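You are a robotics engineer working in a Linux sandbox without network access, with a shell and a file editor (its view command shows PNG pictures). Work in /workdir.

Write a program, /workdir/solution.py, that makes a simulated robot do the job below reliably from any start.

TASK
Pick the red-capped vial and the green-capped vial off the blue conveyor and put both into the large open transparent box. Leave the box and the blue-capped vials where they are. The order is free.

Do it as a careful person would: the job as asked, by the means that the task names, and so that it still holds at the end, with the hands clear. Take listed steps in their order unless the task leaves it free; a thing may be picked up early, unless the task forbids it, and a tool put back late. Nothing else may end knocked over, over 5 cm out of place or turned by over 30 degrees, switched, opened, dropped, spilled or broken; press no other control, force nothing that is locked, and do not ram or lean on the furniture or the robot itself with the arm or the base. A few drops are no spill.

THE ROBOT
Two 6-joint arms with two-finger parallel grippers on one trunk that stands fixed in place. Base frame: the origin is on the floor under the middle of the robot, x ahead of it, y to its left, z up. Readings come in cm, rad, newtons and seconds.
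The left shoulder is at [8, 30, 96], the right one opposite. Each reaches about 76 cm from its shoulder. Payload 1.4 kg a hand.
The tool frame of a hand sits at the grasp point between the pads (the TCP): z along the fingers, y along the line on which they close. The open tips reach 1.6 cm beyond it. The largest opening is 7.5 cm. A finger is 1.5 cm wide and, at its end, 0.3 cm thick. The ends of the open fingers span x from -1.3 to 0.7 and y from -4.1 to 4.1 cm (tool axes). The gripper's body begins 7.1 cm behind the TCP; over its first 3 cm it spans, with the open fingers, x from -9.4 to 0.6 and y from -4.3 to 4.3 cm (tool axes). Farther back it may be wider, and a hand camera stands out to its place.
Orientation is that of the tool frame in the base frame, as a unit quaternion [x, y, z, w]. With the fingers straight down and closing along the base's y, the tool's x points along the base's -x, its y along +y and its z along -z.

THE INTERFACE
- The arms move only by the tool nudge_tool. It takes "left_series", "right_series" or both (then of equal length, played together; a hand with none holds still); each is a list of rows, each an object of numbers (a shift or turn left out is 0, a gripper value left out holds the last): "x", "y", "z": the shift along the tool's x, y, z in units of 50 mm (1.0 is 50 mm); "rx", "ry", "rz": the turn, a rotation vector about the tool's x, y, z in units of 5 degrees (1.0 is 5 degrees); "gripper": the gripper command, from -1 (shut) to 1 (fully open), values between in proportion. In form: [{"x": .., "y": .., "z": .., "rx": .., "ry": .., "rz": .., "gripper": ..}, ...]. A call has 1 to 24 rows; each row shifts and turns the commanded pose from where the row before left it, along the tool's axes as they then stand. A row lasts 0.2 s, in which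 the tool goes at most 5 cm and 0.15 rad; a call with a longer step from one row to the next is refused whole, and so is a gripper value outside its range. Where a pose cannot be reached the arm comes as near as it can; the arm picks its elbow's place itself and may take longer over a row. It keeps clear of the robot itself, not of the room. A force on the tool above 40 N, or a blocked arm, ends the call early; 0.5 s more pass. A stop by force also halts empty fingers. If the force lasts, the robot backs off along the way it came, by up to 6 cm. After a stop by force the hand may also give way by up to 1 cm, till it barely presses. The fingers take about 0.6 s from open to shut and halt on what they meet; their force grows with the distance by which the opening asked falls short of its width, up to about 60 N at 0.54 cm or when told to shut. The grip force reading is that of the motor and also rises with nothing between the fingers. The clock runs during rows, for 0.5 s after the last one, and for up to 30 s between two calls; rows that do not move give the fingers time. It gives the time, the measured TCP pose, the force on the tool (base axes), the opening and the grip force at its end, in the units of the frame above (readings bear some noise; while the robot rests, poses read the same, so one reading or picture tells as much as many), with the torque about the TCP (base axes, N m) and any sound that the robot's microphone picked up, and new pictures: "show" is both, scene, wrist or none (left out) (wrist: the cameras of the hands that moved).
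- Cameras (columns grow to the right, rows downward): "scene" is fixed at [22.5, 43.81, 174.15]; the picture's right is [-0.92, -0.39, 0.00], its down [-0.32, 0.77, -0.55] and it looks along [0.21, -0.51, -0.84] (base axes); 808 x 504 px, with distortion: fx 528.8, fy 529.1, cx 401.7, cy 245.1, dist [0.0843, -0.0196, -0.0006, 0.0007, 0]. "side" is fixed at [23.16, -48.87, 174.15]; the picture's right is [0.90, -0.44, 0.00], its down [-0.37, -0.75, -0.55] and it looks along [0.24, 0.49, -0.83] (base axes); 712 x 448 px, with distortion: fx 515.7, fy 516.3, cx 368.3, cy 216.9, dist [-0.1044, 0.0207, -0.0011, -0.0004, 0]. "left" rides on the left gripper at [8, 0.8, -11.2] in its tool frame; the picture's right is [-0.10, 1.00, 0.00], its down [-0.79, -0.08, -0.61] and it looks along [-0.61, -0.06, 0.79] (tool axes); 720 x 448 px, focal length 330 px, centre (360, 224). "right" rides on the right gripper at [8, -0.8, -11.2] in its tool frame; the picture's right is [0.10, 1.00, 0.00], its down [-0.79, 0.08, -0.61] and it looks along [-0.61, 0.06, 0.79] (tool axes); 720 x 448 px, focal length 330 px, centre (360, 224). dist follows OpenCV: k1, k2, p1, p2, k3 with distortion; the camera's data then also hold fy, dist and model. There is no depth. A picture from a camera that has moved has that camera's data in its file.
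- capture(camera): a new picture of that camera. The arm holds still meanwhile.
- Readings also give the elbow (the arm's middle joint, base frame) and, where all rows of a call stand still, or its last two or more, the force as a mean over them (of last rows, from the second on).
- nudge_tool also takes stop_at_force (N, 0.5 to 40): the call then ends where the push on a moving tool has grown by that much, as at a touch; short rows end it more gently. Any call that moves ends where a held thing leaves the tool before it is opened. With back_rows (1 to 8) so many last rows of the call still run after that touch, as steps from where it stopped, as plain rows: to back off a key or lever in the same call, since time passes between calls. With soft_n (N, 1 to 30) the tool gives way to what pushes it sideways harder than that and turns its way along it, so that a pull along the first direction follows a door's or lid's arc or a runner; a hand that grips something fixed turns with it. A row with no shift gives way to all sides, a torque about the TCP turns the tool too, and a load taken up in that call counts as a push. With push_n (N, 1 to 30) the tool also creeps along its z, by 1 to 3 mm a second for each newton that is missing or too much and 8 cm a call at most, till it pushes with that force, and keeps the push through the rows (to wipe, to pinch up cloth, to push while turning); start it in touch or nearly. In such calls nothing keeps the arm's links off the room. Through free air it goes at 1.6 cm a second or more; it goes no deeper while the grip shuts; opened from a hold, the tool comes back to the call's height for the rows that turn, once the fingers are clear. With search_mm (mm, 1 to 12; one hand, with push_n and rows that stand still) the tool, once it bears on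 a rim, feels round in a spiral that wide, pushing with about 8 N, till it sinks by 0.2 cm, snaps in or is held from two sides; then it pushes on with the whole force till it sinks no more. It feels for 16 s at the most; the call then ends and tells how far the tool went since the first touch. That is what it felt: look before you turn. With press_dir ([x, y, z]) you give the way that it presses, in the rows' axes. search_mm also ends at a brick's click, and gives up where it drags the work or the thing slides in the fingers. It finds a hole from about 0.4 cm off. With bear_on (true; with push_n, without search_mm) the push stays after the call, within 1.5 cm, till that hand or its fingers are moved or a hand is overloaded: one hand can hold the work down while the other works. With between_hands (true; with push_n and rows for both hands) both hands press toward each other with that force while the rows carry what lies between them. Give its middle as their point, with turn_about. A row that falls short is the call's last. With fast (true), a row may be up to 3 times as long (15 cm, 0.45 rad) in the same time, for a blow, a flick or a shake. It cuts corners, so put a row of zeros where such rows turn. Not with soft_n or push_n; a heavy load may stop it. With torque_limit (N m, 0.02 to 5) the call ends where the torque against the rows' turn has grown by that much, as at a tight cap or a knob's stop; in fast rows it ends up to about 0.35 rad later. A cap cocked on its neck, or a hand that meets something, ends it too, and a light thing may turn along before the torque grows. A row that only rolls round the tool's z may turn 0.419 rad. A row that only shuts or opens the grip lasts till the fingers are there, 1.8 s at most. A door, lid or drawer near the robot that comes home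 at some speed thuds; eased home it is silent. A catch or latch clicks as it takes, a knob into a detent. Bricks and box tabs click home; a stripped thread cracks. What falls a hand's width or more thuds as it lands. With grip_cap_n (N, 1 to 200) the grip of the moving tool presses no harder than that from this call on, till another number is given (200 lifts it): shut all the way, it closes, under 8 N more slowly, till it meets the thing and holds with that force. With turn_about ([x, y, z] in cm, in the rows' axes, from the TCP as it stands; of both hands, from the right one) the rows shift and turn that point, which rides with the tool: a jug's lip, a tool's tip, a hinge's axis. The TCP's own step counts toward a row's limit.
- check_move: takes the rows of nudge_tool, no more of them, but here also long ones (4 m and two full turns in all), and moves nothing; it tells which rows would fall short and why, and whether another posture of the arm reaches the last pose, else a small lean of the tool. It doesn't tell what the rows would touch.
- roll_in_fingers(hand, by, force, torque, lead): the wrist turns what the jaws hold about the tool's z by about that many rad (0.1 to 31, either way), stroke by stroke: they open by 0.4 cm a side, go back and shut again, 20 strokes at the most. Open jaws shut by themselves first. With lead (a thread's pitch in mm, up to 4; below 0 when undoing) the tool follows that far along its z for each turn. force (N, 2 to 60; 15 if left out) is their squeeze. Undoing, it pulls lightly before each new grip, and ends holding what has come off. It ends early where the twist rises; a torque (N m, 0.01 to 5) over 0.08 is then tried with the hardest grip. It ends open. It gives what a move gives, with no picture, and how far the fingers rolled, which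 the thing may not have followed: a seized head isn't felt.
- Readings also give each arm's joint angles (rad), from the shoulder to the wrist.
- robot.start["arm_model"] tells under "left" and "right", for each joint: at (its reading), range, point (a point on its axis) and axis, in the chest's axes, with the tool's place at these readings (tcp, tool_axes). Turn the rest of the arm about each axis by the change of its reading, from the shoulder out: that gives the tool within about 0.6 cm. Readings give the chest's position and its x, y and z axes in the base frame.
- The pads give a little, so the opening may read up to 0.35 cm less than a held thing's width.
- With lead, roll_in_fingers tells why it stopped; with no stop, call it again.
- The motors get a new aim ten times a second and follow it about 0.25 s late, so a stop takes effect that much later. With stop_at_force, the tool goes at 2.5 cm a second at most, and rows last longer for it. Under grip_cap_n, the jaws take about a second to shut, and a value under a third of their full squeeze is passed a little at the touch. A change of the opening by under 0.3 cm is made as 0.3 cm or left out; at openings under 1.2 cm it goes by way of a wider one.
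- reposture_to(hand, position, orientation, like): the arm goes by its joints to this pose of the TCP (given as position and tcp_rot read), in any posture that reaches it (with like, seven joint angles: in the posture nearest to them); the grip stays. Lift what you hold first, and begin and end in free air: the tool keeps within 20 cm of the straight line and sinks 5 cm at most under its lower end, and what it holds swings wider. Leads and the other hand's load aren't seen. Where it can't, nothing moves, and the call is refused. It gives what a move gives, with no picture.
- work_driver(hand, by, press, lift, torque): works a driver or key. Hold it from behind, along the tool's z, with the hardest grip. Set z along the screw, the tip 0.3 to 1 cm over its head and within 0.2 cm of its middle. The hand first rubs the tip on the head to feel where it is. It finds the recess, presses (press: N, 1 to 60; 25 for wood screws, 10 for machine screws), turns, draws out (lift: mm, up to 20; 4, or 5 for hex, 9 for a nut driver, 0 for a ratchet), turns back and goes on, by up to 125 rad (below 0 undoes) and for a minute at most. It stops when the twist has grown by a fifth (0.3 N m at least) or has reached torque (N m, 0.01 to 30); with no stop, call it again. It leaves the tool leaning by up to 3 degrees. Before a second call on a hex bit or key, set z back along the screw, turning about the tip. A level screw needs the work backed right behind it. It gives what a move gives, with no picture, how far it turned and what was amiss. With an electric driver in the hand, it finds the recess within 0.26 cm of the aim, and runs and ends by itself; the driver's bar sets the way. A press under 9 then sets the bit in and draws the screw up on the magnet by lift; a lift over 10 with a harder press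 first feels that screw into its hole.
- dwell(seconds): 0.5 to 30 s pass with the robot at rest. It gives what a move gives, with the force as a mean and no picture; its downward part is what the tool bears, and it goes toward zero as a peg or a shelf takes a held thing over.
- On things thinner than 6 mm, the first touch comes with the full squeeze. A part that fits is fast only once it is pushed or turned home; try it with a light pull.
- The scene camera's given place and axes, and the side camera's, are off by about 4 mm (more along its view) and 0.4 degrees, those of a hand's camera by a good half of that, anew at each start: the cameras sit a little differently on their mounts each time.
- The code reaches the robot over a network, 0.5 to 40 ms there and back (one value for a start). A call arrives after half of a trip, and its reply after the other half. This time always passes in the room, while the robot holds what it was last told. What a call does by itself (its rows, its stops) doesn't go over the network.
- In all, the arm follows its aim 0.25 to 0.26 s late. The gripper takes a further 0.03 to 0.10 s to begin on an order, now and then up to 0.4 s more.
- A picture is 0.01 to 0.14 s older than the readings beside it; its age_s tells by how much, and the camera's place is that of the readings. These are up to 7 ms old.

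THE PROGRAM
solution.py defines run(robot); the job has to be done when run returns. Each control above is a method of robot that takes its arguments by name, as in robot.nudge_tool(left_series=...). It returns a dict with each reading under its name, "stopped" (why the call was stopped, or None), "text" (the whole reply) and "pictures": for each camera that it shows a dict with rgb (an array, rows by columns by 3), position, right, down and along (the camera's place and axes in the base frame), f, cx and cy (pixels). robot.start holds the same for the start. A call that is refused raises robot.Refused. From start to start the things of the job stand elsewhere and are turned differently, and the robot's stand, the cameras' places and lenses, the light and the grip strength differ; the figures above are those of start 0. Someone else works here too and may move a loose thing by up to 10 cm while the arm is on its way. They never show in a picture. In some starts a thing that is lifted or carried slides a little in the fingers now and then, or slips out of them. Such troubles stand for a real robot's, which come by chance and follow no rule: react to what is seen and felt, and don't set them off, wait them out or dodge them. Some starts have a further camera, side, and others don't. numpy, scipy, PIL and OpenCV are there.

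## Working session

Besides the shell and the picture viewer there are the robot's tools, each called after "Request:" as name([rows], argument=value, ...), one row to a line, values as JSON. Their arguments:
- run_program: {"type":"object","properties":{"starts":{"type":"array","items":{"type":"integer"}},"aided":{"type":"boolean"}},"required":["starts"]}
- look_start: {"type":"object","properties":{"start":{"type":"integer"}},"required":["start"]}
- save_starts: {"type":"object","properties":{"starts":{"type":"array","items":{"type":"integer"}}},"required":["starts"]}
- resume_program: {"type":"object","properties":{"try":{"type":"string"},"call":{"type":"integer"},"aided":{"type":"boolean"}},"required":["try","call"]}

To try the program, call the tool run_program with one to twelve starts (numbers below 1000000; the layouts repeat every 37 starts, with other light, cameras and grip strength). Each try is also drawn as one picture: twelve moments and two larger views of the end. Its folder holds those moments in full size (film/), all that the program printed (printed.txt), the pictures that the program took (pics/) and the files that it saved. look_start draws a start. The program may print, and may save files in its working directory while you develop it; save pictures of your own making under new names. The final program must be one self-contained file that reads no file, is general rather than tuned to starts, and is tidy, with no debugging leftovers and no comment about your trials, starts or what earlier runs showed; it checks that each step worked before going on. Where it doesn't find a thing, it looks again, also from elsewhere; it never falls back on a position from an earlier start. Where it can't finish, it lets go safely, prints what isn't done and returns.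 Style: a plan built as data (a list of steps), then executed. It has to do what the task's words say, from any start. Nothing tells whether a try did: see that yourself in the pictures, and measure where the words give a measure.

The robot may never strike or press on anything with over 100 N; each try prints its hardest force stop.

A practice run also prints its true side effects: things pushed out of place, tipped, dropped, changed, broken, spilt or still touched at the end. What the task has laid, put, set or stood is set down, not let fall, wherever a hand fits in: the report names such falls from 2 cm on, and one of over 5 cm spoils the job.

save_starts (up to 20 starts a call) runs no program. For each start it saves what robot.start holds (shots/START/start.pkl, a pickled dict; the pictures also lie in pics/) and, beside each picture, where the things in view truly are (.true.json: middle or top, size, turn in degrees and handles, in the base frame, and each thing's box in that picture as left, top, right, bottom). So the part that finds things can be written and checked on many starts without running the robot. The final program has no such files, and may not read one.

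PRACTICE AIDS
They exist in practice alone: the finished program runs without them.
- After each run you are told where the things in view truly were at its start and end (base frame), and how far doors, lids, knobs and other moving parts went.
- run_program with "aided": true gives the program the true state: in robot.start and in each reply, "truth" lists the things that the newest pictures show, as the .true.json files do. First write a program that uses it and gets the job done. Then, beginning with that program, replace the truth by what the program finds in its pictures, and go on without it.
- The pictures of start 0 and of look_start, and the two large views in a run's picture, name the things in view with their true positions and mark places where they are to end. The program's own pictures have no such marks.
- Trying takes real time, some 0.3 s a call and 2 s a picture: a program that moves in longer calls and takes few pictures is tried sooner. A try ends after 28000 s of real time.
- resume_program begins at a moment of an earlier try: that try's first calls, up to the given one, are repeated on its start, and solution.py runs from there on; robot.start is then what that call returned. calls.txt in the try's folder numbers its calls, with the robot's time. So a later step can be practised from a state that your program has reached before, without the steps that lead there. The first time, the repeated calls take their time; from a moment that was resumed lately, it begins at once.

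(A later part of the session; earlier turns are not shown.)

Request:
run_program(starts=[337287,438313,930647,205998,529202,327102,297283,806122,156203,318652,121945,152046])

```text
start 337287: the program ran to its end; ended at 208 s after 151 calls; force stops 0; side effects: none; picture: runs/017_start337287/film.png
truly, at the start (base frame, cm): red-capped vial middle [60.7, 3.2, 91.4], turned -113.0 degrees; transparent box top [63.3, -8.8, 89.8], turned 135.0 degrees; green-capped vial middle [72.1, -19.8, 91.2], turned 45.0 degrees; blue-capped vial middle [63.7, 11.7, 91.4], turned -10.0 degrees; transparent box middle [63.3, -8.8, 92.3], turned 135.0 degrees; blue-capped vial middle [67.9, 14.6, 91.4], turned -109.0 degrees; blue-capped vial middle [67.5, 10.0, 91.4], turned 130.0 degrees; flip-off cap middle [72.1, -19.8, 93.1], turned 45.0 degrees; blue-capped vial middle [70.7, 12.7, 91.4], turned -13.0 degrees; blue-capped vial middle [68.8, 6.7, 91.4], turned 64.0 degrees; blue-capped vial middle [73.4, 10.8, 91.4], turned 179.0 degrees; blue-capped vial middle [71.8, 4.5, 91.4], turned -64.0 degrees; blue-capped vial middle [74.8, 7.8, 91.4], turned -147.0 degrees; blue-capped vial middle [70.9, -1.2, 91.4], turned -149.0 degrees; box of nitrile gloves middle [60.8, -67.9, 89.3], turned 45.0 degrees; blue-capped vial middle [73.9, -3.1, 91.4], turned -36.0 degrees
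truly, at the end (base frame, cm): red-capped vial middle [62.9, -7.9, 91.8], turned -112.0 degrees; transparent box top [63.5, -9.0, 89.8], turned 135.0 degrees; green-capped vial middle [67.3, -10.1, 91.6], turned 64.0 degrees; blue-capped vial middle [63.7, 11.7, 91.4], turned -10.0 degrees; blue-capped vial middle [67.9, 14.6, 91.4], turned -109.0 degrees; transparent box middle [63.5, -9.0, 92.3], turned 135.0 degrees; blue-capped vial middle [67.5, 10.0, 91.4], turned 130.0 degrees; blue-capped vial middle [70.7, 12.7, 91.4], turned -13.0 degrees; flip-off cap middle [67.3, -10.1, 93.5], turned 64.0 degrees; blue-capped vial middle [68.8, 6.7, 91.4], turned 64.0 degrees; blue-capped vial middle [73.4, 10.8, 91.4], turned 179.0 degrees; blue-capped vial middle [71.8, 4.5, 91.4], turned -64.0 degrees; blue-capped vial middle [74.8, 7.8, 91.4], turned -147.0 degrees; box of nitrile gloves middle [60.8, -67.9, 89.3], turned 45.0 degrees; blue-capped vial middle [70.9, -1.2, 91.4], turned -149.0 degrees
Both vials are in the box.

start 438313: the program ran to its end; ended at 199 s after 140 calls; force stops 0; side effects: none; picture: runs/017_start438313/film.png
truly, at the start (base frame, cm): red-capped vial middle [51.5, 13.9, 91.4], turned -110.0 degrees; transparent box top [59.8, 1.8, 89.8], turned 135.0 degrees; green-capped vial middle [68.6, -9.2, 91.2], turned 45.0 degrees; blue-capped vial middle [60.2, 22.3, 91.4], turned -10.0 degrees; blue-capped vial middle [64.3, 25.2, 91.4], turned -109.0 degrees; blue-capped vial middle [64.0, 20.6, 91.4], turned 130.0 degrees; blue-capped vial middle [67.1, 23.3, 91.4], turned -13.0 degrees; blue-capped vial middle [65.3, 17.3, 91.4], turned 64.0 degrees; blue-capped vial middle [69.8, 21.5, 91.4],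 turned 179.0 degrees; blue-capped vial middle [68.2, 15.1, 91.4], turned -64.0 degrees; box of nitrile gloves middle [57.3, -57.3, 89.3], turned 45.0 degrees; blue-capped vial middle [71.2, 18.4, 91.4], turned -147.0 degrees; blue-capped vial middle [67.3, 9.4, 91.4], turned -149.0 degrees; transparent box middle [59.8, 1.8, 92.3], turned 135.0 degrees; flip-off cap middle [68.6, -9.2, 93.1], turned 45.0 degrees; blue-capped vial middle [71.6, 12.6, 91.4], turned 78.0 degrees
truly, at the end (base frame, cm): red-capped vial middle [57.7, 4.7, 91.8], turned -130.0 degrees; transparent box top [59.8, 1.8, 89.8], turned 135.0 degrees; green-capped vial middle [60.9, 2.3, 91.6], turned 45.0 degrees; blue-capped vial middle [60.2, 22.3, 91.4], turned -10.0 degrees; blue-capped vial middle [64.3, 25.2, 91.4], turned -109.0 degrees; blue-capped vial middle [64.0, 20.6, 91.4], turned 130.0 degrees; blue-capped vial middle [67.1, 23.3, 91.4], turned -13.0 degrees; blue-capped vial middle [65.3, 17.3, 91.4], turned 64.0 degrees; blue-capped vial middle [69.8, 21.5, 91.4], turned 179.0 degrees; blue-capped vial middle [68.2, 15.1, 91.4], turned -64.0 degrees; blue-capped vial middle [71.2, 18.4, 91.4], turned -147.0 degrees; box of nitrile gloves middle [57.3, -57.3, 89.3], turned 45.0 degrees; flip-off cap middle [60.9, 2.3, 93.5], turned 45.0 degrees; blue-capped vial middle [67.3, 9.4, 91.4], turned -149.0 degrees; transparent box middle [59.8, 1.8, 92.3], turned 135.0 degrees; blue-capped vial middle [71.6, 12.6, 91.4], turned 78.0 degrees
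Both vials are in the box.

start 930647: the program ran to its end; ended at 188 s after 131 calls; force stops 0; side effects: none; picture: runs/017_start930647/film.png
truly, at the start (base frame, cm): red-capped vial middle [49.9, 3.9, 91.4], turned -45.0 degrees; transparent box top [58.7, -3.3, 89.8], turned -43.0 degrees; green-capped vial middle [65.1, -12.7, 91.2], turned 45.0 degrees; blue-capped vial middle [56.7, 18.8, 91.4], turned -10.0 degrees; blue-capped vial middle [60.8, 21.7, 91.4], turned -109.0 degrees; blue-capped vial middle [60.5, 17.1, 91.4], turned 130.0 degrees; blue-capped vial middle [63.6, 19.8, 91.4], turned -13.0 degrees; blue-capped vial middle [61.8, 13.8, 91.4], turned 64.0 degrees; blue-capped vial middle [66.3, 17.9, 91.4], turned 179.0 degrees; flip-off cap middle [65.1, -12.7, 93.1], turned 45.0 degrees; blue-capped vial middle [64.7, 11.6, 91.4], turned -64.0 degrees; blue-capped vial middle [67.7, 14.8, 91.4], turned -147.0 degrees; transparent box middle [58.7, -3.3, 92.3], turned -43.0 degrees; box of nitrile gloves middle [53.7, -60.8, 89.3], turned 45.0 degrees; blue-capped vial middle [63.8, 5.9, 91.4], turned -149.0 degrees; blue-capped vial middle [68.1, 9.1, 91.4], turned 78.0 degrees
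truly, at the end (base frame, cm): red-capped vial middle [56.2, -1.3, 91.8], turned -54.0 degrees; transparent box top [58.7, -3.3, 89.8], turned -43.0 degrees; green-capped vial middle [60.2, -1.6, 91.6], turned 27.0 degrees; blue-capped vial middle [56.7, 18.8, 91.4], turned -10.0 degrees; blue-capped vial middle [60.8, 21.7, 91.4], turned -109.0 degrees; blue-capped vial middle [60.5, 17.1, 91.4], turned 130.0 degrees; blue-capped vial middle [63.6, 19.8, 91.4], turned -13.0 degrees; blue-capped vial middle [61.8, 13.8, 91.4], turned 64.0 degrees; blue-capped vial middle [66.3, 17.9, 91.4], turned 179.0 degrees; blue-capped vial middle [64.7, 11.6, 91.4], turned -64.0 degrees; blue-capped vial middle [67.7, 14.8, 91.4], turned -147.0 degrees; blue-capped vial middle [63.8, 5.9, 91.4], turned -149.0 degrees; transparent box middle [58.7, -3.3, 92.3], turned -43.0 degrees; box of nitrile gloves middle [53.7, -60.8, 89.3], turned 45.0 degrees; blue-capped vial middle [68.1, 9.1, 91.4], turned 78.0 degrees; blue-capped vial middle [70.4, 11.7, 91.4], turned -127.0 degrees
Both vials are in the box.

start 205998: the program ran to its end; ended at 184 s after 133 calls; force stops 0; side effects: none; picture: runs/017_start205998/film.png
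truly, at the start (base frame, cm): red-capped vial middle [45.9, 5.9, 91.4], turned -129.0 degrees; transparent box top [61.9, -5.7, 89.8], turned 140.0 degrees; green-capped vial middle [68.6, -16.3, 91.2], turned 45.0 degrees; blue-capped vial middle [60.2, 15.3, 91.4], turned -10.0 degrees; blue-capped vial middle [64.3, 18.1, 91.4], turned -109.0 degrees; blue-capped vial middle [64.0, 13.5, 91.4], turned 130.0 degrees; blue-capped vial middle [67.1, 16.2, 91.4], turned -13.0 degrees; blue-capped vial middle [65.3, 10.2, 91.4], turned 64.0 degrees; flip-off cap middle [68.6, -16.3, 93.1], turned 45.0 degrees; transparent box middle [61.9, -5.7, 92.3], turned 140.0 degrees; blue-capped vial middle [69.8, 14.4, 91.4], turned 179.0 degrees; blue-capped vial middle [68.2, 8.0, 91.4], turned -64.0 degrees; blue-capped vial middle [71.2, 11.3, 91.4], turned -147.0 degrees; box of nitrile gloves middle [57.3, -64.3, 89.3], turned 45.0 degrees; blue-capped vial middle [67.3, 2.3, 91.4], turned -149.0 degrees; blue-capped vial middle [71.6, 5.6, 91.4], turned 78.0 degrees
truly, at the end (base frame, cm): red-capped vial middle [61.4, -4.2, 91.8], turned -135.0 degrees; transparent box top [61.9, -5.7, 89.8], turned 140.0 degrees; green-capped vial middle [66.5, -6.2, 91.6], turned 38.0 degrees; blue-capped vial middle [60.2, 15.3, 91.4], turned -10.0 degrees; blue-capped vial middle [64.3, 18.1, 91.4], turned -109.0 degrees; blue-capped vial middle [64.0, 13.5, 91.4], turned 130.0 degrees; blue-capped vial middle [67.1, 16.2, 91.4], turned -13.0 degrees; blue-capped vial middle [65.3, 10.2, 91.4], turned 64.0 degrees; blue-capped vial middle [69.8, 14.4, 91.4], turned 179.0 degrees; transparent box middle [61.9, -5.7, 92.3], turned 140.0 degrees; blue-capped vial middle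 [68.2, 8.0, 91.4], turned -64.0 degrees; flip-off cap middle [66.5, -6.2, 93.5], turned 38.0 degrees; blue-capped vial middle [71.2, 11.3, 91.4], turned -147.0 degrees; blue-capped vial middle [67.3, 2.3, 91.4], turned -149.0 degrees; blue-capped vial middle [71.6, 5.6, 91.4], turned 78.0 degrees; blue-capped vial middle [73.9, 8.1, 91.4], turned -127.0 degrees
Both vials are in the box.

start 529202: the program ran to its end; ended at 192 s after 134 calls; force stops 0; side effects: none; picture: runs/017_start529202/film.png
truly, at the start (base frame, cm): red-capped vial middle [57.3, 11.3, 91.4], turned -81.0 degrees; transparent box top [60.8, -6.4, 89.8], turned -38.0 degrees; green-capped vial middle [68.6, -16.3, 91.2], turned 45.0 degrees; blue-capped vial middle [60.2, 15.3, 91.4], turned -10.0 degrees; blue-capped vial middle [64.3, 18.1, 91.4], turned -109.0 degrees; blue-capped vial middle [64.0, 13.5, 91.4], turned 130.0 degrees; blue-capped vial middle [67.1, 16.2, 91.4], turned -13.0 degrees; transparent box middle [60.8, -6.4, 92.3], turned -38.0 degrees; flip-off cap middle [68.6, -16.3, 93.1], turned 45.0 degrees; blue-capped vial middle [65.3, 10.2, 91.4], turned 64.0 degrees; blue-capped vial middle [69.8, 14.4, 91.4], turned 179.0 degrees; blue-capped vial middle [68.2, 8.0, 91.4], turned -64.0 degrees; blue-capped vial middle [71.2, 11.3, 91.4], turned -147.0 degrees; box of nitrile gloves middle [57.3, -64.3, 89.3], turned 45.0 degrees; blue-capped vial middle [67.3, 2.3, 91.4], turned -149.0 degrees; blue-capped vial middle [71.6, 5.6, 91.4], turned 78.0 degrees
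truly, at the end (base frame, cm): red-capped vial middle [59.9, -5.7, 91.8], turned -89.0 degrees; transparent box top [60.8, -6.4, 89.8], turned -38.0 degrees; green-capped vial middle [63.3, -6.1, 91.6], turned 32.0 degrees; blue-capped vial middle [60.2, 15.3, 91.4], turned -10.0 degrees; blue-capped vial middle [64.3, 18.1, 91.4], turned -109.0 degrees; blue-capped vial middle [64.0, 13.5, 91.4], turned 130.0 degrees; blue-capped vial middle [67.1, 16.2, 91.4], turned -13.0 degrees; transparent box middle [60.8, -6.4, 92.3], turned -38.0 degrees; flip-off cap middle [63.3, -6.1, 93.5], turned 32.0 degrees; blue-capped vial middle [65.3, 10.2, 91.4], turned 64.0 degrees; blue-capped vial middle [69.8, 14.4, 91.4], turned 179.0 degrees; blue-capped vial middle [68.2, 8.0, 91.4], turned -64.0 degrees; blue-capped vial middle [71.2, 11.3, 91.4], turned -147.0 degrees; box of nitrile gloves middle [57.3, -64.3, 89.3], turned 45.0 degrees; blue-capped vial middle [67.3, 2.3, 91.4], turned -149.0 degrees; blue-capped vial middle [71.6, 5.6, 91.4], turned 78.0 degrees
Both vials are in the box.

start 327102: the program ran to its end; ended at 160 s after 115 calls; force stops 0; side effects: none; picture: runs/017_start327102/film.png
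truly, at the start (base frame, cm): red-capped vial middle [40.8, 33.7, 91.4], turned 172.0 degrees; transparent box top [51.0, 38.5, 89.8], turned 180.0 degrees; green-capped vial middle [65.0, 37.0, 91.2], turned 90.0 degrees; transparent box middle [51.0, 38.5, 92.3], turned 180.0 degrees; blue-capped vial middle [51.0, 49.2, 91.4], turned -104.0 degrees; flip-off cap middle [65.0, 37.0, 93.1], turned 90.0 degrees; blue-capped vial middle [36.8, 53.4, 91.4], turned 35.0 degrees; blue-capped vial middle [43.9, 53.4, 91.4], turned 109.0 degrees; blue-capped vial middle [54.5, 50.1, 91.4], turned 9.0 degrees; blue-capped vial middle [40.7, 54.8, 91.4], turned 175.0 degrees; blue-capped vial middle [47.6, 53.9, 91.4], turned -19.0 degrees; blue-capped vial middle [58.1, 50.3, 91.4], turned 150.0 degrees; blue-capped vial middle [51.7, 54.6, 91.4], turned 123.0 degrees; blue-capped vial middle [54.2, 54.6, 91.4], turned -82.0 degrees; blue-capped vial middle [61.7, 49.9, 91.4], turned -146.0 degrees; blue-capped vial middle [37.7, 58.3, 91.4], turned -64.0 degrees
truly, at the end (base frame, cm): red-capped vial middle [48.4, 38.4, 91.8], turned 177.0 degrees; transparent box top [51.0, 38.5, 89.8], turned -180.0 degrees; green-capped vial middle [53.5, 39.3, 91.6], turned 100.0 degrees; transparent box middle [51.0, 38.5, 92.3], turned -180.0 degrees; flip-off cap middle [53.5, 39.3, 93.5], turned 100.0 degrees; blue-capped vial middle [51.0, 49.2, 91.4], turned -104.0 degrees; blue-capped vial middle [36.8, 53.4, 91.4], turned 35.0 degrees; blue-capped vial middle [43.9, 53.4, 91.4], turned 109.0 degrees; blue-capped vial middle [54.5, 50.1, 91.4], turned 9.0 degrees; blue-capped vial middle [40.7, 54.8, 91.4], turned 175.0 degrees; blue-capped vial middle [47.6, 53.9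, 91.4], turned -19.0 degrees; blue-capped vial middle [58.1, 50.3, 91.4], turned 150.0 degrees; blue-capped vial middle [51.7, 54.6, 91.4], turned 123.0 degrees; blue-capped vial middle [54.2, 54.6, 91.4], turned -82.0 degrees; blue-capped vial middle [61.7, 49.9, 91.4], turned -146.0 degrees; blue-capped vial middle [37.7, 58.3, 91.4], turned -64.0 degrees
Both vials are in the box.

start 297283: the program ran to its end; ended at 186 s after 131 calls; force stops 0; side effects: none; picture: runs/017_start297283/film.png
truly, at the start (base frame, cm): red-capped vial middle [50.4, 0.5, 91.4], turned 67.0 degrees; transparent box top [59.8, -5.3, 89.8], turned 135.0 degrees; green-capped vial middle [68.6, -16.3, 91.2], turned 45.0 degrees; blue-capped vial middle [60.2, 15.3, 91.4], turned -10.0 degrees; blue-capped vial middle [64.3, 18.1, 91.4], turned -109.0 degrees; blue-capped vial middle [64.0, 13.5, 91.4], turned 130.0 degrees; blue-capped vial middle [67.1, 16.2, 91.4], turned -13.0 degrees; transparent box middle [59.8, -5.3, 92.3], turned 135.0 degrees; blue-capped vial middle [65.3, 10.2, 91.4], turned 64.0 degrees; flip-off cap middle [68.6, -16.3, 93.1], turned 45.0 degrees; blue-capped vial middle [69.8, 14.4, 91.4], turned 179.0 degrees; blue-capped vial middle [68.2, 8.0, 91.4], turned -64.0 degrees; blue-capped vial middle [71.2, 11.3, 91.4], turned -147.0 degrees; box of nitrile gloves middle [57.3, -64.3, 89.3], turned 45.0 degrees; blue-capped vial middle [67.3, 2.3, 91.4], turned -149.0 degrees; blue-capped vial middle [71.6, 5.6, 91.4], turned 78.0 degrees
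truly, at the end (base frame, cm): red-capped vial middle [58.6, -3.8, 91.8], turned 79.0 degrees; transparent box top [59.8, -5.3, 89.8], turned 135.0 degrees; green-capped vial middle [61.6, -4.4, 91.6], turned 45.0 degrees; blue-capped vial middle [60.2, 15.3, 91.4], turned -10.0 degrees; blue-capped vial middle [64.3, 18.1, 91.4], turned -109.0 degrees; blue-capped vial middle [64.0, 13.5, 91.4], turned 130.0 degrees; blue-capped vial middle [67.1, 16.2, 91.4], turned -13.0 degrees; blue-capped vial middle [65.3, 10.2, 91.4], turned 64.0 degrees; transparent box middle [59.8, -5.3, 92.3], turned 135.0 degrees; blue-capped vial middle [69.8, 14.4, 91.4], turned 179.0 degrees; flip-off cap middle [61.6, -4.4, 93.5], turned 45.0 degrees; blue-capped vial middle [68.2, 8.0, 91.4], turned -64.0 degrees; blue-capped vial middle [71.2, 11.3, 91.4], turned -147.0 degrees; blue-capped vial middle [67.3, 2.3, 91.4], turned -149.0 degrees; box of nitrile gloves middle [57.3, -64.3, 89.3], turned 45.0 degrees; blue-capped vial middle [71.6, 5.6, 91.4], turned 78.0 degrees
Both vials are in the box.

start 806122: the program ran to its end; ended at 185 s after 127 calls; force stops 0; side effects: none; picture: runs/017_start806122/film.png
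truly, at the start (base frame, cm): red-capped vial middle [55.2, 15.8, 91.4], turned 110.0 degrees; transparent box top [59.6, -4.0, 89.8], turned 124.0 degrees; green-capped vial middle [68.6, -16.3, 91.2], turned 45.0 degrees; blue-capped vial middle [60.2, 15.3, 91.4], turned -10.0 degrees; blue-capped vial middle [64.3, 18.1, 91.4], turned -109.0 degrees; blue-capped vial middle [64.0, 13.5, 91.4], turned 130.0 degrees; blue-capped vial middle [67.1, 16.2, 91.4], turned -13.0 degrees; flip-off cap middle [68.6, -16.3, 93.1], turned 45.0 degrees; blue-capped vial middle [65.3, 10.2, 91.4], turned 64.0 degrees; transparent box middle [59.6, -4.0, 92.3], turned 124.0 degrees; blue-capped vial middle [69.8, 14.4, 91.4], turned 179.0 degrees; blue-capped vial middle [68.2, 8.0, 91.4], turned -64.0 degrees; blue-capped vial middle [71.2, 11.3, 91.4], turned -147.0 degrees; box of nitrile gloves middle [57.3, -64.3, 89.3], turned 45.0 degrees; blue-capped vial middle [67.3, 2.3, 91.4], turned -149.0 degrees; blue-capped vial middle [71.6, 5.6, 91.4], turned 78.0 degrees
truly, at the end (base frame, cm): red-capped vial middle [60.2, -2.9, 91.8], turned 92.0 degrees; transparent box top [59.6, -4.0, 89.8], turned 123.0 degrees; green-capped vial middle [62.8, -4.9, 91.6], turned 53.0 degrees; blue-capped vial middle [60.2, 15.3, 91.4], turned -10.0 degrees; blue-capped vial middle [64.3, 18.1, 91.4], turned -109.0 degrees; blue-capped vial middle [64.0, 13.5, 91.4], turned 130.0 degrees; blue-capped vial middle [67.1, 16.2, 91.4], turned -13.0 degrees; blue-capped vial middle [65.3, 10.2, 91.4], turned 64.0 degrees; transparent box middle [59.6, -4.0, 92.3], turned 123.0 degrees; flip-off cap middle [62.8, -4.9, 93.5], turned 53.0 degrees; blue-capped vial middle [69.8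, 14.4, 91.4], turned 179.0 degrees; blue-capped vial middle [68.2, 8.0, 91.4], turned -64.0 degrees; blue-capped vial middle [71.2, 11.3, 91.4], turned -147.0 degrees; box of nitrile gloves middle [57.3, -64.3, 89.3], turned 45.0 degrees; blue-capped vial middle [67.3, 2.3, 91.4], turned -149.0 degrees; blue-capped vial middle [71.6, 5.6, 91.4], turned 78.0 degrees
Both vials are in the box.

start 156203: the program ran to its end; ended at 185 s after 130 calls; force stops 0; side effects: none; picture: runs/017_start156203/film.png
truly, at the start (base frame, cm): red-capped vial middle [53.2, 8.1, 91.4], turned 175.0 degrees; transparent box top [59.0, -3.1, 89.8], turned -34.0 degrees; green-capped vial middle [68.6, -16.3, 91.2], turned 45.0 degrees; blue-capped vial middle [60.2, 15.3, 91.4], turned -10.0 degrees; blue-capped vial middle [64.3, 18.1, 91.4], turned -109.0 degrees; blue-capped vial middle [64.0, 13.5, 91.4], turned 130.0 degrees; blue-capped vial middle [67.1, 16.2, 91.4], turned -13.0 degrees; blue-capped vial middle [65.3, 10.2, 91.4], turned 64.0 degrees; flip-off cap middle [68.6, -16.3, 93.1], turned 45.0 degrees; transparent box middle [59.0, -3.1, 92.3], turned -34.0 degrees; blue-capped vial middle [69.8, 14.4, 91.4], turned 179.0 degrees; blue-capped vial middle [68.2, 8.0, 91.4], turned -64.0 degrees; blue-capped vial middle [71.2, 11.3, 91.4], turned -147.0 degrees; box of nitrile gloves middle [57.3, -64.3, 89.3], turned 45.0 degrees; blue-capped vial middle [67.3, 2.3, 91.4], turned -149.0 degrees; blue-capped vial middle [71.6, 5.6, 91.4], turned 78.0 degrees
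truly, at the end (base frame, cm): red-capped vial middle [55.5, -2.0, 91.8], turned 177.0 degrees; transparent box top [59.0, -3.1, 89.8], turned -34.0 degrees; green-capped vial middle [60.6, -1.6, 91.6], turned 75.0 degrees; blue-capped vial middle [60.2, 15.3, 91.4], turned -10.0 degrees; blue-capped vial middle [64.3, 18.1, 91.4], turned -109.0 degrees; blue-capped vial middle [64.0, 13.5, 91.4], turned 130.0 degrees; blue-capped vial middle [67.1, 16.2, 91.4], turned -13.0 degrees; blue-capped vial middle [65.3, 10.2, 91.4], turned 64.0 degrees; transparent box middle [59.0, -3.1, 92.3], turned -34.0 degrees; blue-capped vial middle [69.8, 14.4, 91.4], turned 179.0 degrees; flip-off cap middle [60.6, -1.6, 93.5], turned 75.0 degrees; blue-capped vial middle [68.2, 8.0, 91.4], turned -64.0 degrees; blue-capped vial middle [71.2, 11.3, 91.4], turned -147.0 degrees; blue-capped vial middle [67.3, 2.3, 91.4], turned -149.0 degrees; box of nitrile gloves middle [57.3, -64.3, 89.3], turned 45.0 degrees; blue-capped vial middle [71.6, 5.6, 91.4], turned 78.0 degrees
Both vials are in the box.

start 318652: the program ran to its end; ended at 179 s after 132 calls; force stops 0; side effects: none; picture: runs/017_start318652/film.png
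truly, at the start (base frame, cm): red-capped vial middle [57.3, 12.7, 91.4], turned -40.0 degrees; transparent box top [59.8, -5.3, 89.8], turned 135.0 degrees; green-capped vial middle [68.6, -16.3, 91.2], turned 45.0 degrees; blue-capped vial middle [60.2, 15.3, 91.4], turned -10.0 degrees; blue-capped vial middle [64.3, 18.1, 91.4], turned -109.0 degrees; blue-capped vial middle [64.0, 13.5, 91.4], turned 130.0 degrees; blue-capped vial middle [67.1, 16.2, 91.4], turned -13.0 degrees; blue-capped vial middle [65.3, 10.2, 91.4], turned 64.0 degrees; transparent box middle [59.8, -5.3, 92.3], turned 135.0 degrees; flip-off cap middle [68.6, -16.3, 93.1], turned 45.0 degrees; blue-capped vial middle [69.8, 14.4, 91.4], turned 179.0 degrees; blue-capped vial middle [68.2, 8.0, 91.4], turned -64.0 degrees; blue-capped vial middle [71.2, 11.3, 91.4], turned -147.0 degrees; box of nitrile gloves middle [57.3, -64.3, 89.3], turned 45.0 degrees; blue-capped vial middle [67.3, 2.3, 91.4], turned -149.0 degrees; blue-capped vial middle [71.6, 5.6, 91.4], turned 78.0 degrees
truly, at the end (base frame, cm): red-capped vial middle [59.8, -1.9, 91.8], turned -32.0 degrees; transparent box top [59.8, -5.3, 89.8], turned 135.0 degrees; green-capped vial middle [62.6, -4.7, 91.6], turned 45.0 degrees; blue-capped vial middle [60.2, 15.3, 91.4], turned -10.0 degrees; blue-capped vial middle [64.3, 18.1, 91.4], turned -109.0 degrees; blue-capped vial middle [64.0, 13.5, 91.4], turned 130.0 degrees; blue-capped vial middle [67.1, 16.2, 91.4], turned -13.0 degrees; transparent box middle [59.8, -5.3, 92.3], turned 135.0 degrees; blue-capped vial middle [65.3, 10.2, 91.4], turned 64.0 degrees; flip-off cap middle [62.6, -4.7, 93.5], turned 45.0 degrees; blue-capped vial middle [69.8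, 14.4, 91.4], turned 179.0 degrees; blue-capped vial middle [68.2, 8.0, 91.4], turned -64.0 degrees; blue-capped vial middle [71.2, 11.3, 91.4], turned -147.0 degrees; blue-capped vial middle [67.3, 2.3, 91.4], turned -149.0 degrees; blue-capped vial middle [71.6, 5.6, 91.4], turned 78.0 degrees; blue-capped vial middle [73.9, 8.1, 91.4], turned -127.0 degrees
Both vials are in the box.

start 121945: the program ran to its end; ended at 209 s after 146 calls; force stops 0; side effects: none; picture: runs/017_start121945/film.png
truly, at the start (base frame, cm): red-capped vial middle [60.1, 5.5, 91.4], turned -168.0 degrees; transparent box top [63.3, -8.8, 89.8], turned 135.0 degrees; green-capped vial middle [72.1, -19.8, 91.2], turned 45.0 degrees; blue-capped vial middle [63.7, 11.7, 91.4], turned -10.0 degrees; transparent box middle [63.3, -8.8, 92.3], turned 135.0 degrees; blue-capped vial middle [67.9, 14.6, 91.4], turned -109.0 degrees; flip-off cap middle [72.1, -19.8, 93.1], turned 45.0 degrees; blue-capped vial middle [67.5, 10.0, 91.4], turned 130.0 degrees; blue-capped vial middle [70.7, 12.7, 91.4], turned -13.0 degrees; blue-capped vial middle [68.8, 6.7, 91.4], turned 64.0 degrees; blue-capped vial middle [73.4, 10.8, 91.4], turned 179.0 degrees; blue-capped vial middle [71.8, 4.5, 91.4], turned -64.0 degrees; blue-capped vial middle [74.8, 7.8, 91.4], turned -147.0 degrees; blue-capped vial middle [70.9, -1.2, 91.4], turned -149.0 degrees; box of nitrile gloves middle [60.8, -67.9, 89.3], turned 45.0 degrees; blue-capped vial middle [73.9, -3.1, 91.4], turned -36.0 degrees
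truly, at the end (base frame, cm): red-capped vial middle [62.5, -8.3, 91.8], turned -178.0 degrees; transparent box top [63.4, -8.9, 89.8], turned 135.0 degrees; green-capped vial middle [66.7, -9.4, 91.6], turned 83.0 degrees; blue-capped vial middle [63.7, 11.7, 91.4], turned -10.0 degrees; transparent box middle [63.4, -8.9, 92.3], turned 135.0 degrees; blue-capped vial middle [67.9, 14.6, 91.4], turned -109.0 degrees; flip-off cap middle [66.7, -9.4, 93.5], turned 83.0 degrees; blue-capped vial middle [67.5, 10.0, 91.4], turned 130.0 degrees; blue-capped vial middle [70.7, 12.7, 91.4], turned -13.0 degrees; blue-capped vial middle [68.8, 6.7, 91.4], turned 64.0 degrees; blue-capped vial middle [73.4, 10.8, 91.4], turned 179.0 degrees; blue-capped vial middle [71.8, 4.5, 91.4], turned -64.0 degrees; blue-capped vial middle [74.8, 7.8, 91.4], turned -147.0 degrees; blue-capped vial middle [70.9, -1.2, 91.4], turned -149.0 degrees; blue-capped vial middle [73.9, -3.1, 91.4], turned -36.0 degrees; blue-capped vial middle [76.6, -5.5, 91.4], turned 105.0 degrees
Both vials are in the box.

start 152046: the program ran to its end; ended at 180 s after 126 calls; force stops 0; side effects: none; picture: runs/017_start152046/film.png
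truly, at the start (base frame, cm): red-capped vial middle [46.6, 1.9, 91.4], turned -160.0 degrees; transparent box top [59.8, -5.3, 89.8], turned 135.0 degrees; green-capped vial middle [68.6, -16.3, 91.2], turned 45.0 degrees; blue-capped vial middle [60.2, 15.3, 91.4], turned -10.0 degrees; blue-capped vial middle [64.3, 18.1, 91.4], turned -109.0 degrees; blue-capped vial middle [64.0, 13.5, 91.4], turned 130.0 degrees; blue-capped vial middle [67.1, 16.2, 91.4], turned -13.0 degrees; transparent box middle [59.8, -5.3, 92.3], turned 135.0 degrees; flip-off cap middle [68.6, -16.3, 93.1], turned 45.0 degrees; blue-capped vial middle [65.3, 10.2, 91.4], turned 64.0 degrees; blue-capped vial middle [69.8, 14.4, 91.4], turned 179.0 degrees; blue-capped vial middle [68.2, 8.0, 91.4], turned -64.0 degrees; blue-capped vial middle [71.2, 11.3, 91.4], turned -147.0 degrees; box of nitrile gloves middle [57.3, -64.3, 89.3], turned 45.0 degrees; blue-capped vial middle [67.3, 2.3, 91.4], turned -149.0 degrees; blue-capped vial middle [71.6, 5.6, 91.4], turned 78.0 degrees
truly, at the end (base frame, cm): red-capped vial middle [58.3, -3.7, 91.8], turned -163.0 degrees; transparent box top [59.8, -5.3, 89.8], turned 135.0 degrees; green-capped vial middle [62.5, -5.1, 91.6], turned 50.0 degrees; blue-capped vial middle [60.2, 15.3, 91.4], turned -10.0 degrees; blue-capped vial middle [64.3, 18.1, 91.4], turned -109.0 degrees; blue-capped vial middle [64.0, 13.5, 91.4], turned 130.0 degrees; blue-capped vial middle [67.1, 16.2, 91.4], turned -13.0 degrees; blue-capped vial middle [65.3, 10.2, 91.4], turned 64.0 degrees; transparent box middle [59.8, -5.3, 92.3], turned 135.0 degrees; blue-capped vial middle [69.8, 14.4, 91.4], turned 179.0 degrees; flip-off cap middle [62.5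, -5.1, 93.5], turned 50.0 degrees; blue-capped vial middle [68.2, 8.0, 91.4], turned -64.0 degrees; blue-capped vial middle [71.2, 11.3, 91.4], turned -147.0 degrees; box of nitrile gloves middle [57.3, -64.3, 89.3], turned 45.0 degrees; blue-capped vial middle [67.3, 2.3, 91.4], turned -149.0 degrees; blue-capped vial middle [71.6, 5.6, 91.4], turned 78.0 degrees
Both vials are in the box.
```

Request:
run_program(starts=[520775])

```text
start 520775: the program ran to its end; ended at 187 s after 135 calls; force stops 0; side effects: none; picture: runs/018_start520775/film.png
truly, at the start (base frame, cm): red-capped vial middle [51.9, 8.3, 91.4], turned -114.0 degrees; transparent box top [52.7, -5.3, 89.8], turned 135.0 degrees; green-capped vial middle [61.5, -16.3, 91.2], turned 45.0 degrees; blue-capped vial middle [53.1, 15.3, 91.4], turned -10.0 degrees; blue-capped vial middle [57.3, 18.1, 91.4], turned -109.0 degrees; blue-capped vial middle [56.9, 13.5, 91.4], turned 130.0 degrees; blue-capped vial middle [60.1, 16.2, 91.4], turned -13.0 degrees; flip-off cap middle [61.5, -16.3, 93.1], turned 45.0 degrees; blue-capped vial middle [58.2, 10.2, 91.4], turned 64.0 degrees; blue-capped vial middle [62.8, 14.4, 91.4], turned 179.0 degrees; transparent box middle [52.7, -5.3, 92.3], turned 135.0 degrees; blue-capped vial middle [61.2, 8.0, 91.4], turned -64.0 degrees; blue-capped vial middle [64.1, 11.3, 91.4], turned -147.0 degrees; blue-capped vial middle [60.3, 2.3, 91.4], turned -149.0 degrees; blue-capped vial middle [66.8, 8.1, 91.4], turned -127.0 degrees; blue-capped vial middle [64.5, 5.6, 91.4], turned 78.0 degrees
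truly, at the end (base frame, cm): red-capped vial middle [52.5, -3.7, 91.8], turned -127.0 degrees; transparent box top [52.7, -5.3, 89.8], turned 135.0 degrees; green-capped vial middle [55.4, -6.1, 91.6], turned 54.0 degrees; blue-capped vial middle [53.1, 15.3, 91.4], turned -10.0 degrees; blue-capped vial middle [57.3, 18.1, 91.4], turned -109.0 degrees; blue-capped vial middle [56.9, 13.5, 91.4], turned 130.0 degrees; blue-capped vial middle [60.1, 16.2, 91.4], turned -13.0 degrees; blue-capped vial middle [58.2, 10.2, 91.4], turned 64.0 degrees; transparent box middle [52.7, -5.3, 92.3], turned 135.0 degrees; blue-capped vial middle [62.8, 14.4, 91.4], turned 179.0 degrees; flip-off cap middle [55.4, -6.1, 93.5], turned 54.0 degrees; blue-capped vial middle [61.2, 8.0, 91.4], turned -64.0 degrees; blue-capped vial middle [64.1, 11.3, 91.4], turned -147.0 degrees; blue-capped vial middle [60.3, 2.3, 91.4], turned -149.0 degrees; blue-capped vial middle [64.5, 5.6, 91.4], turned 78.0 degrees; blue-capped vial middle [66.8, 8.1, 91.4], turned -127.0 degrees
Both vials are in the box.
```

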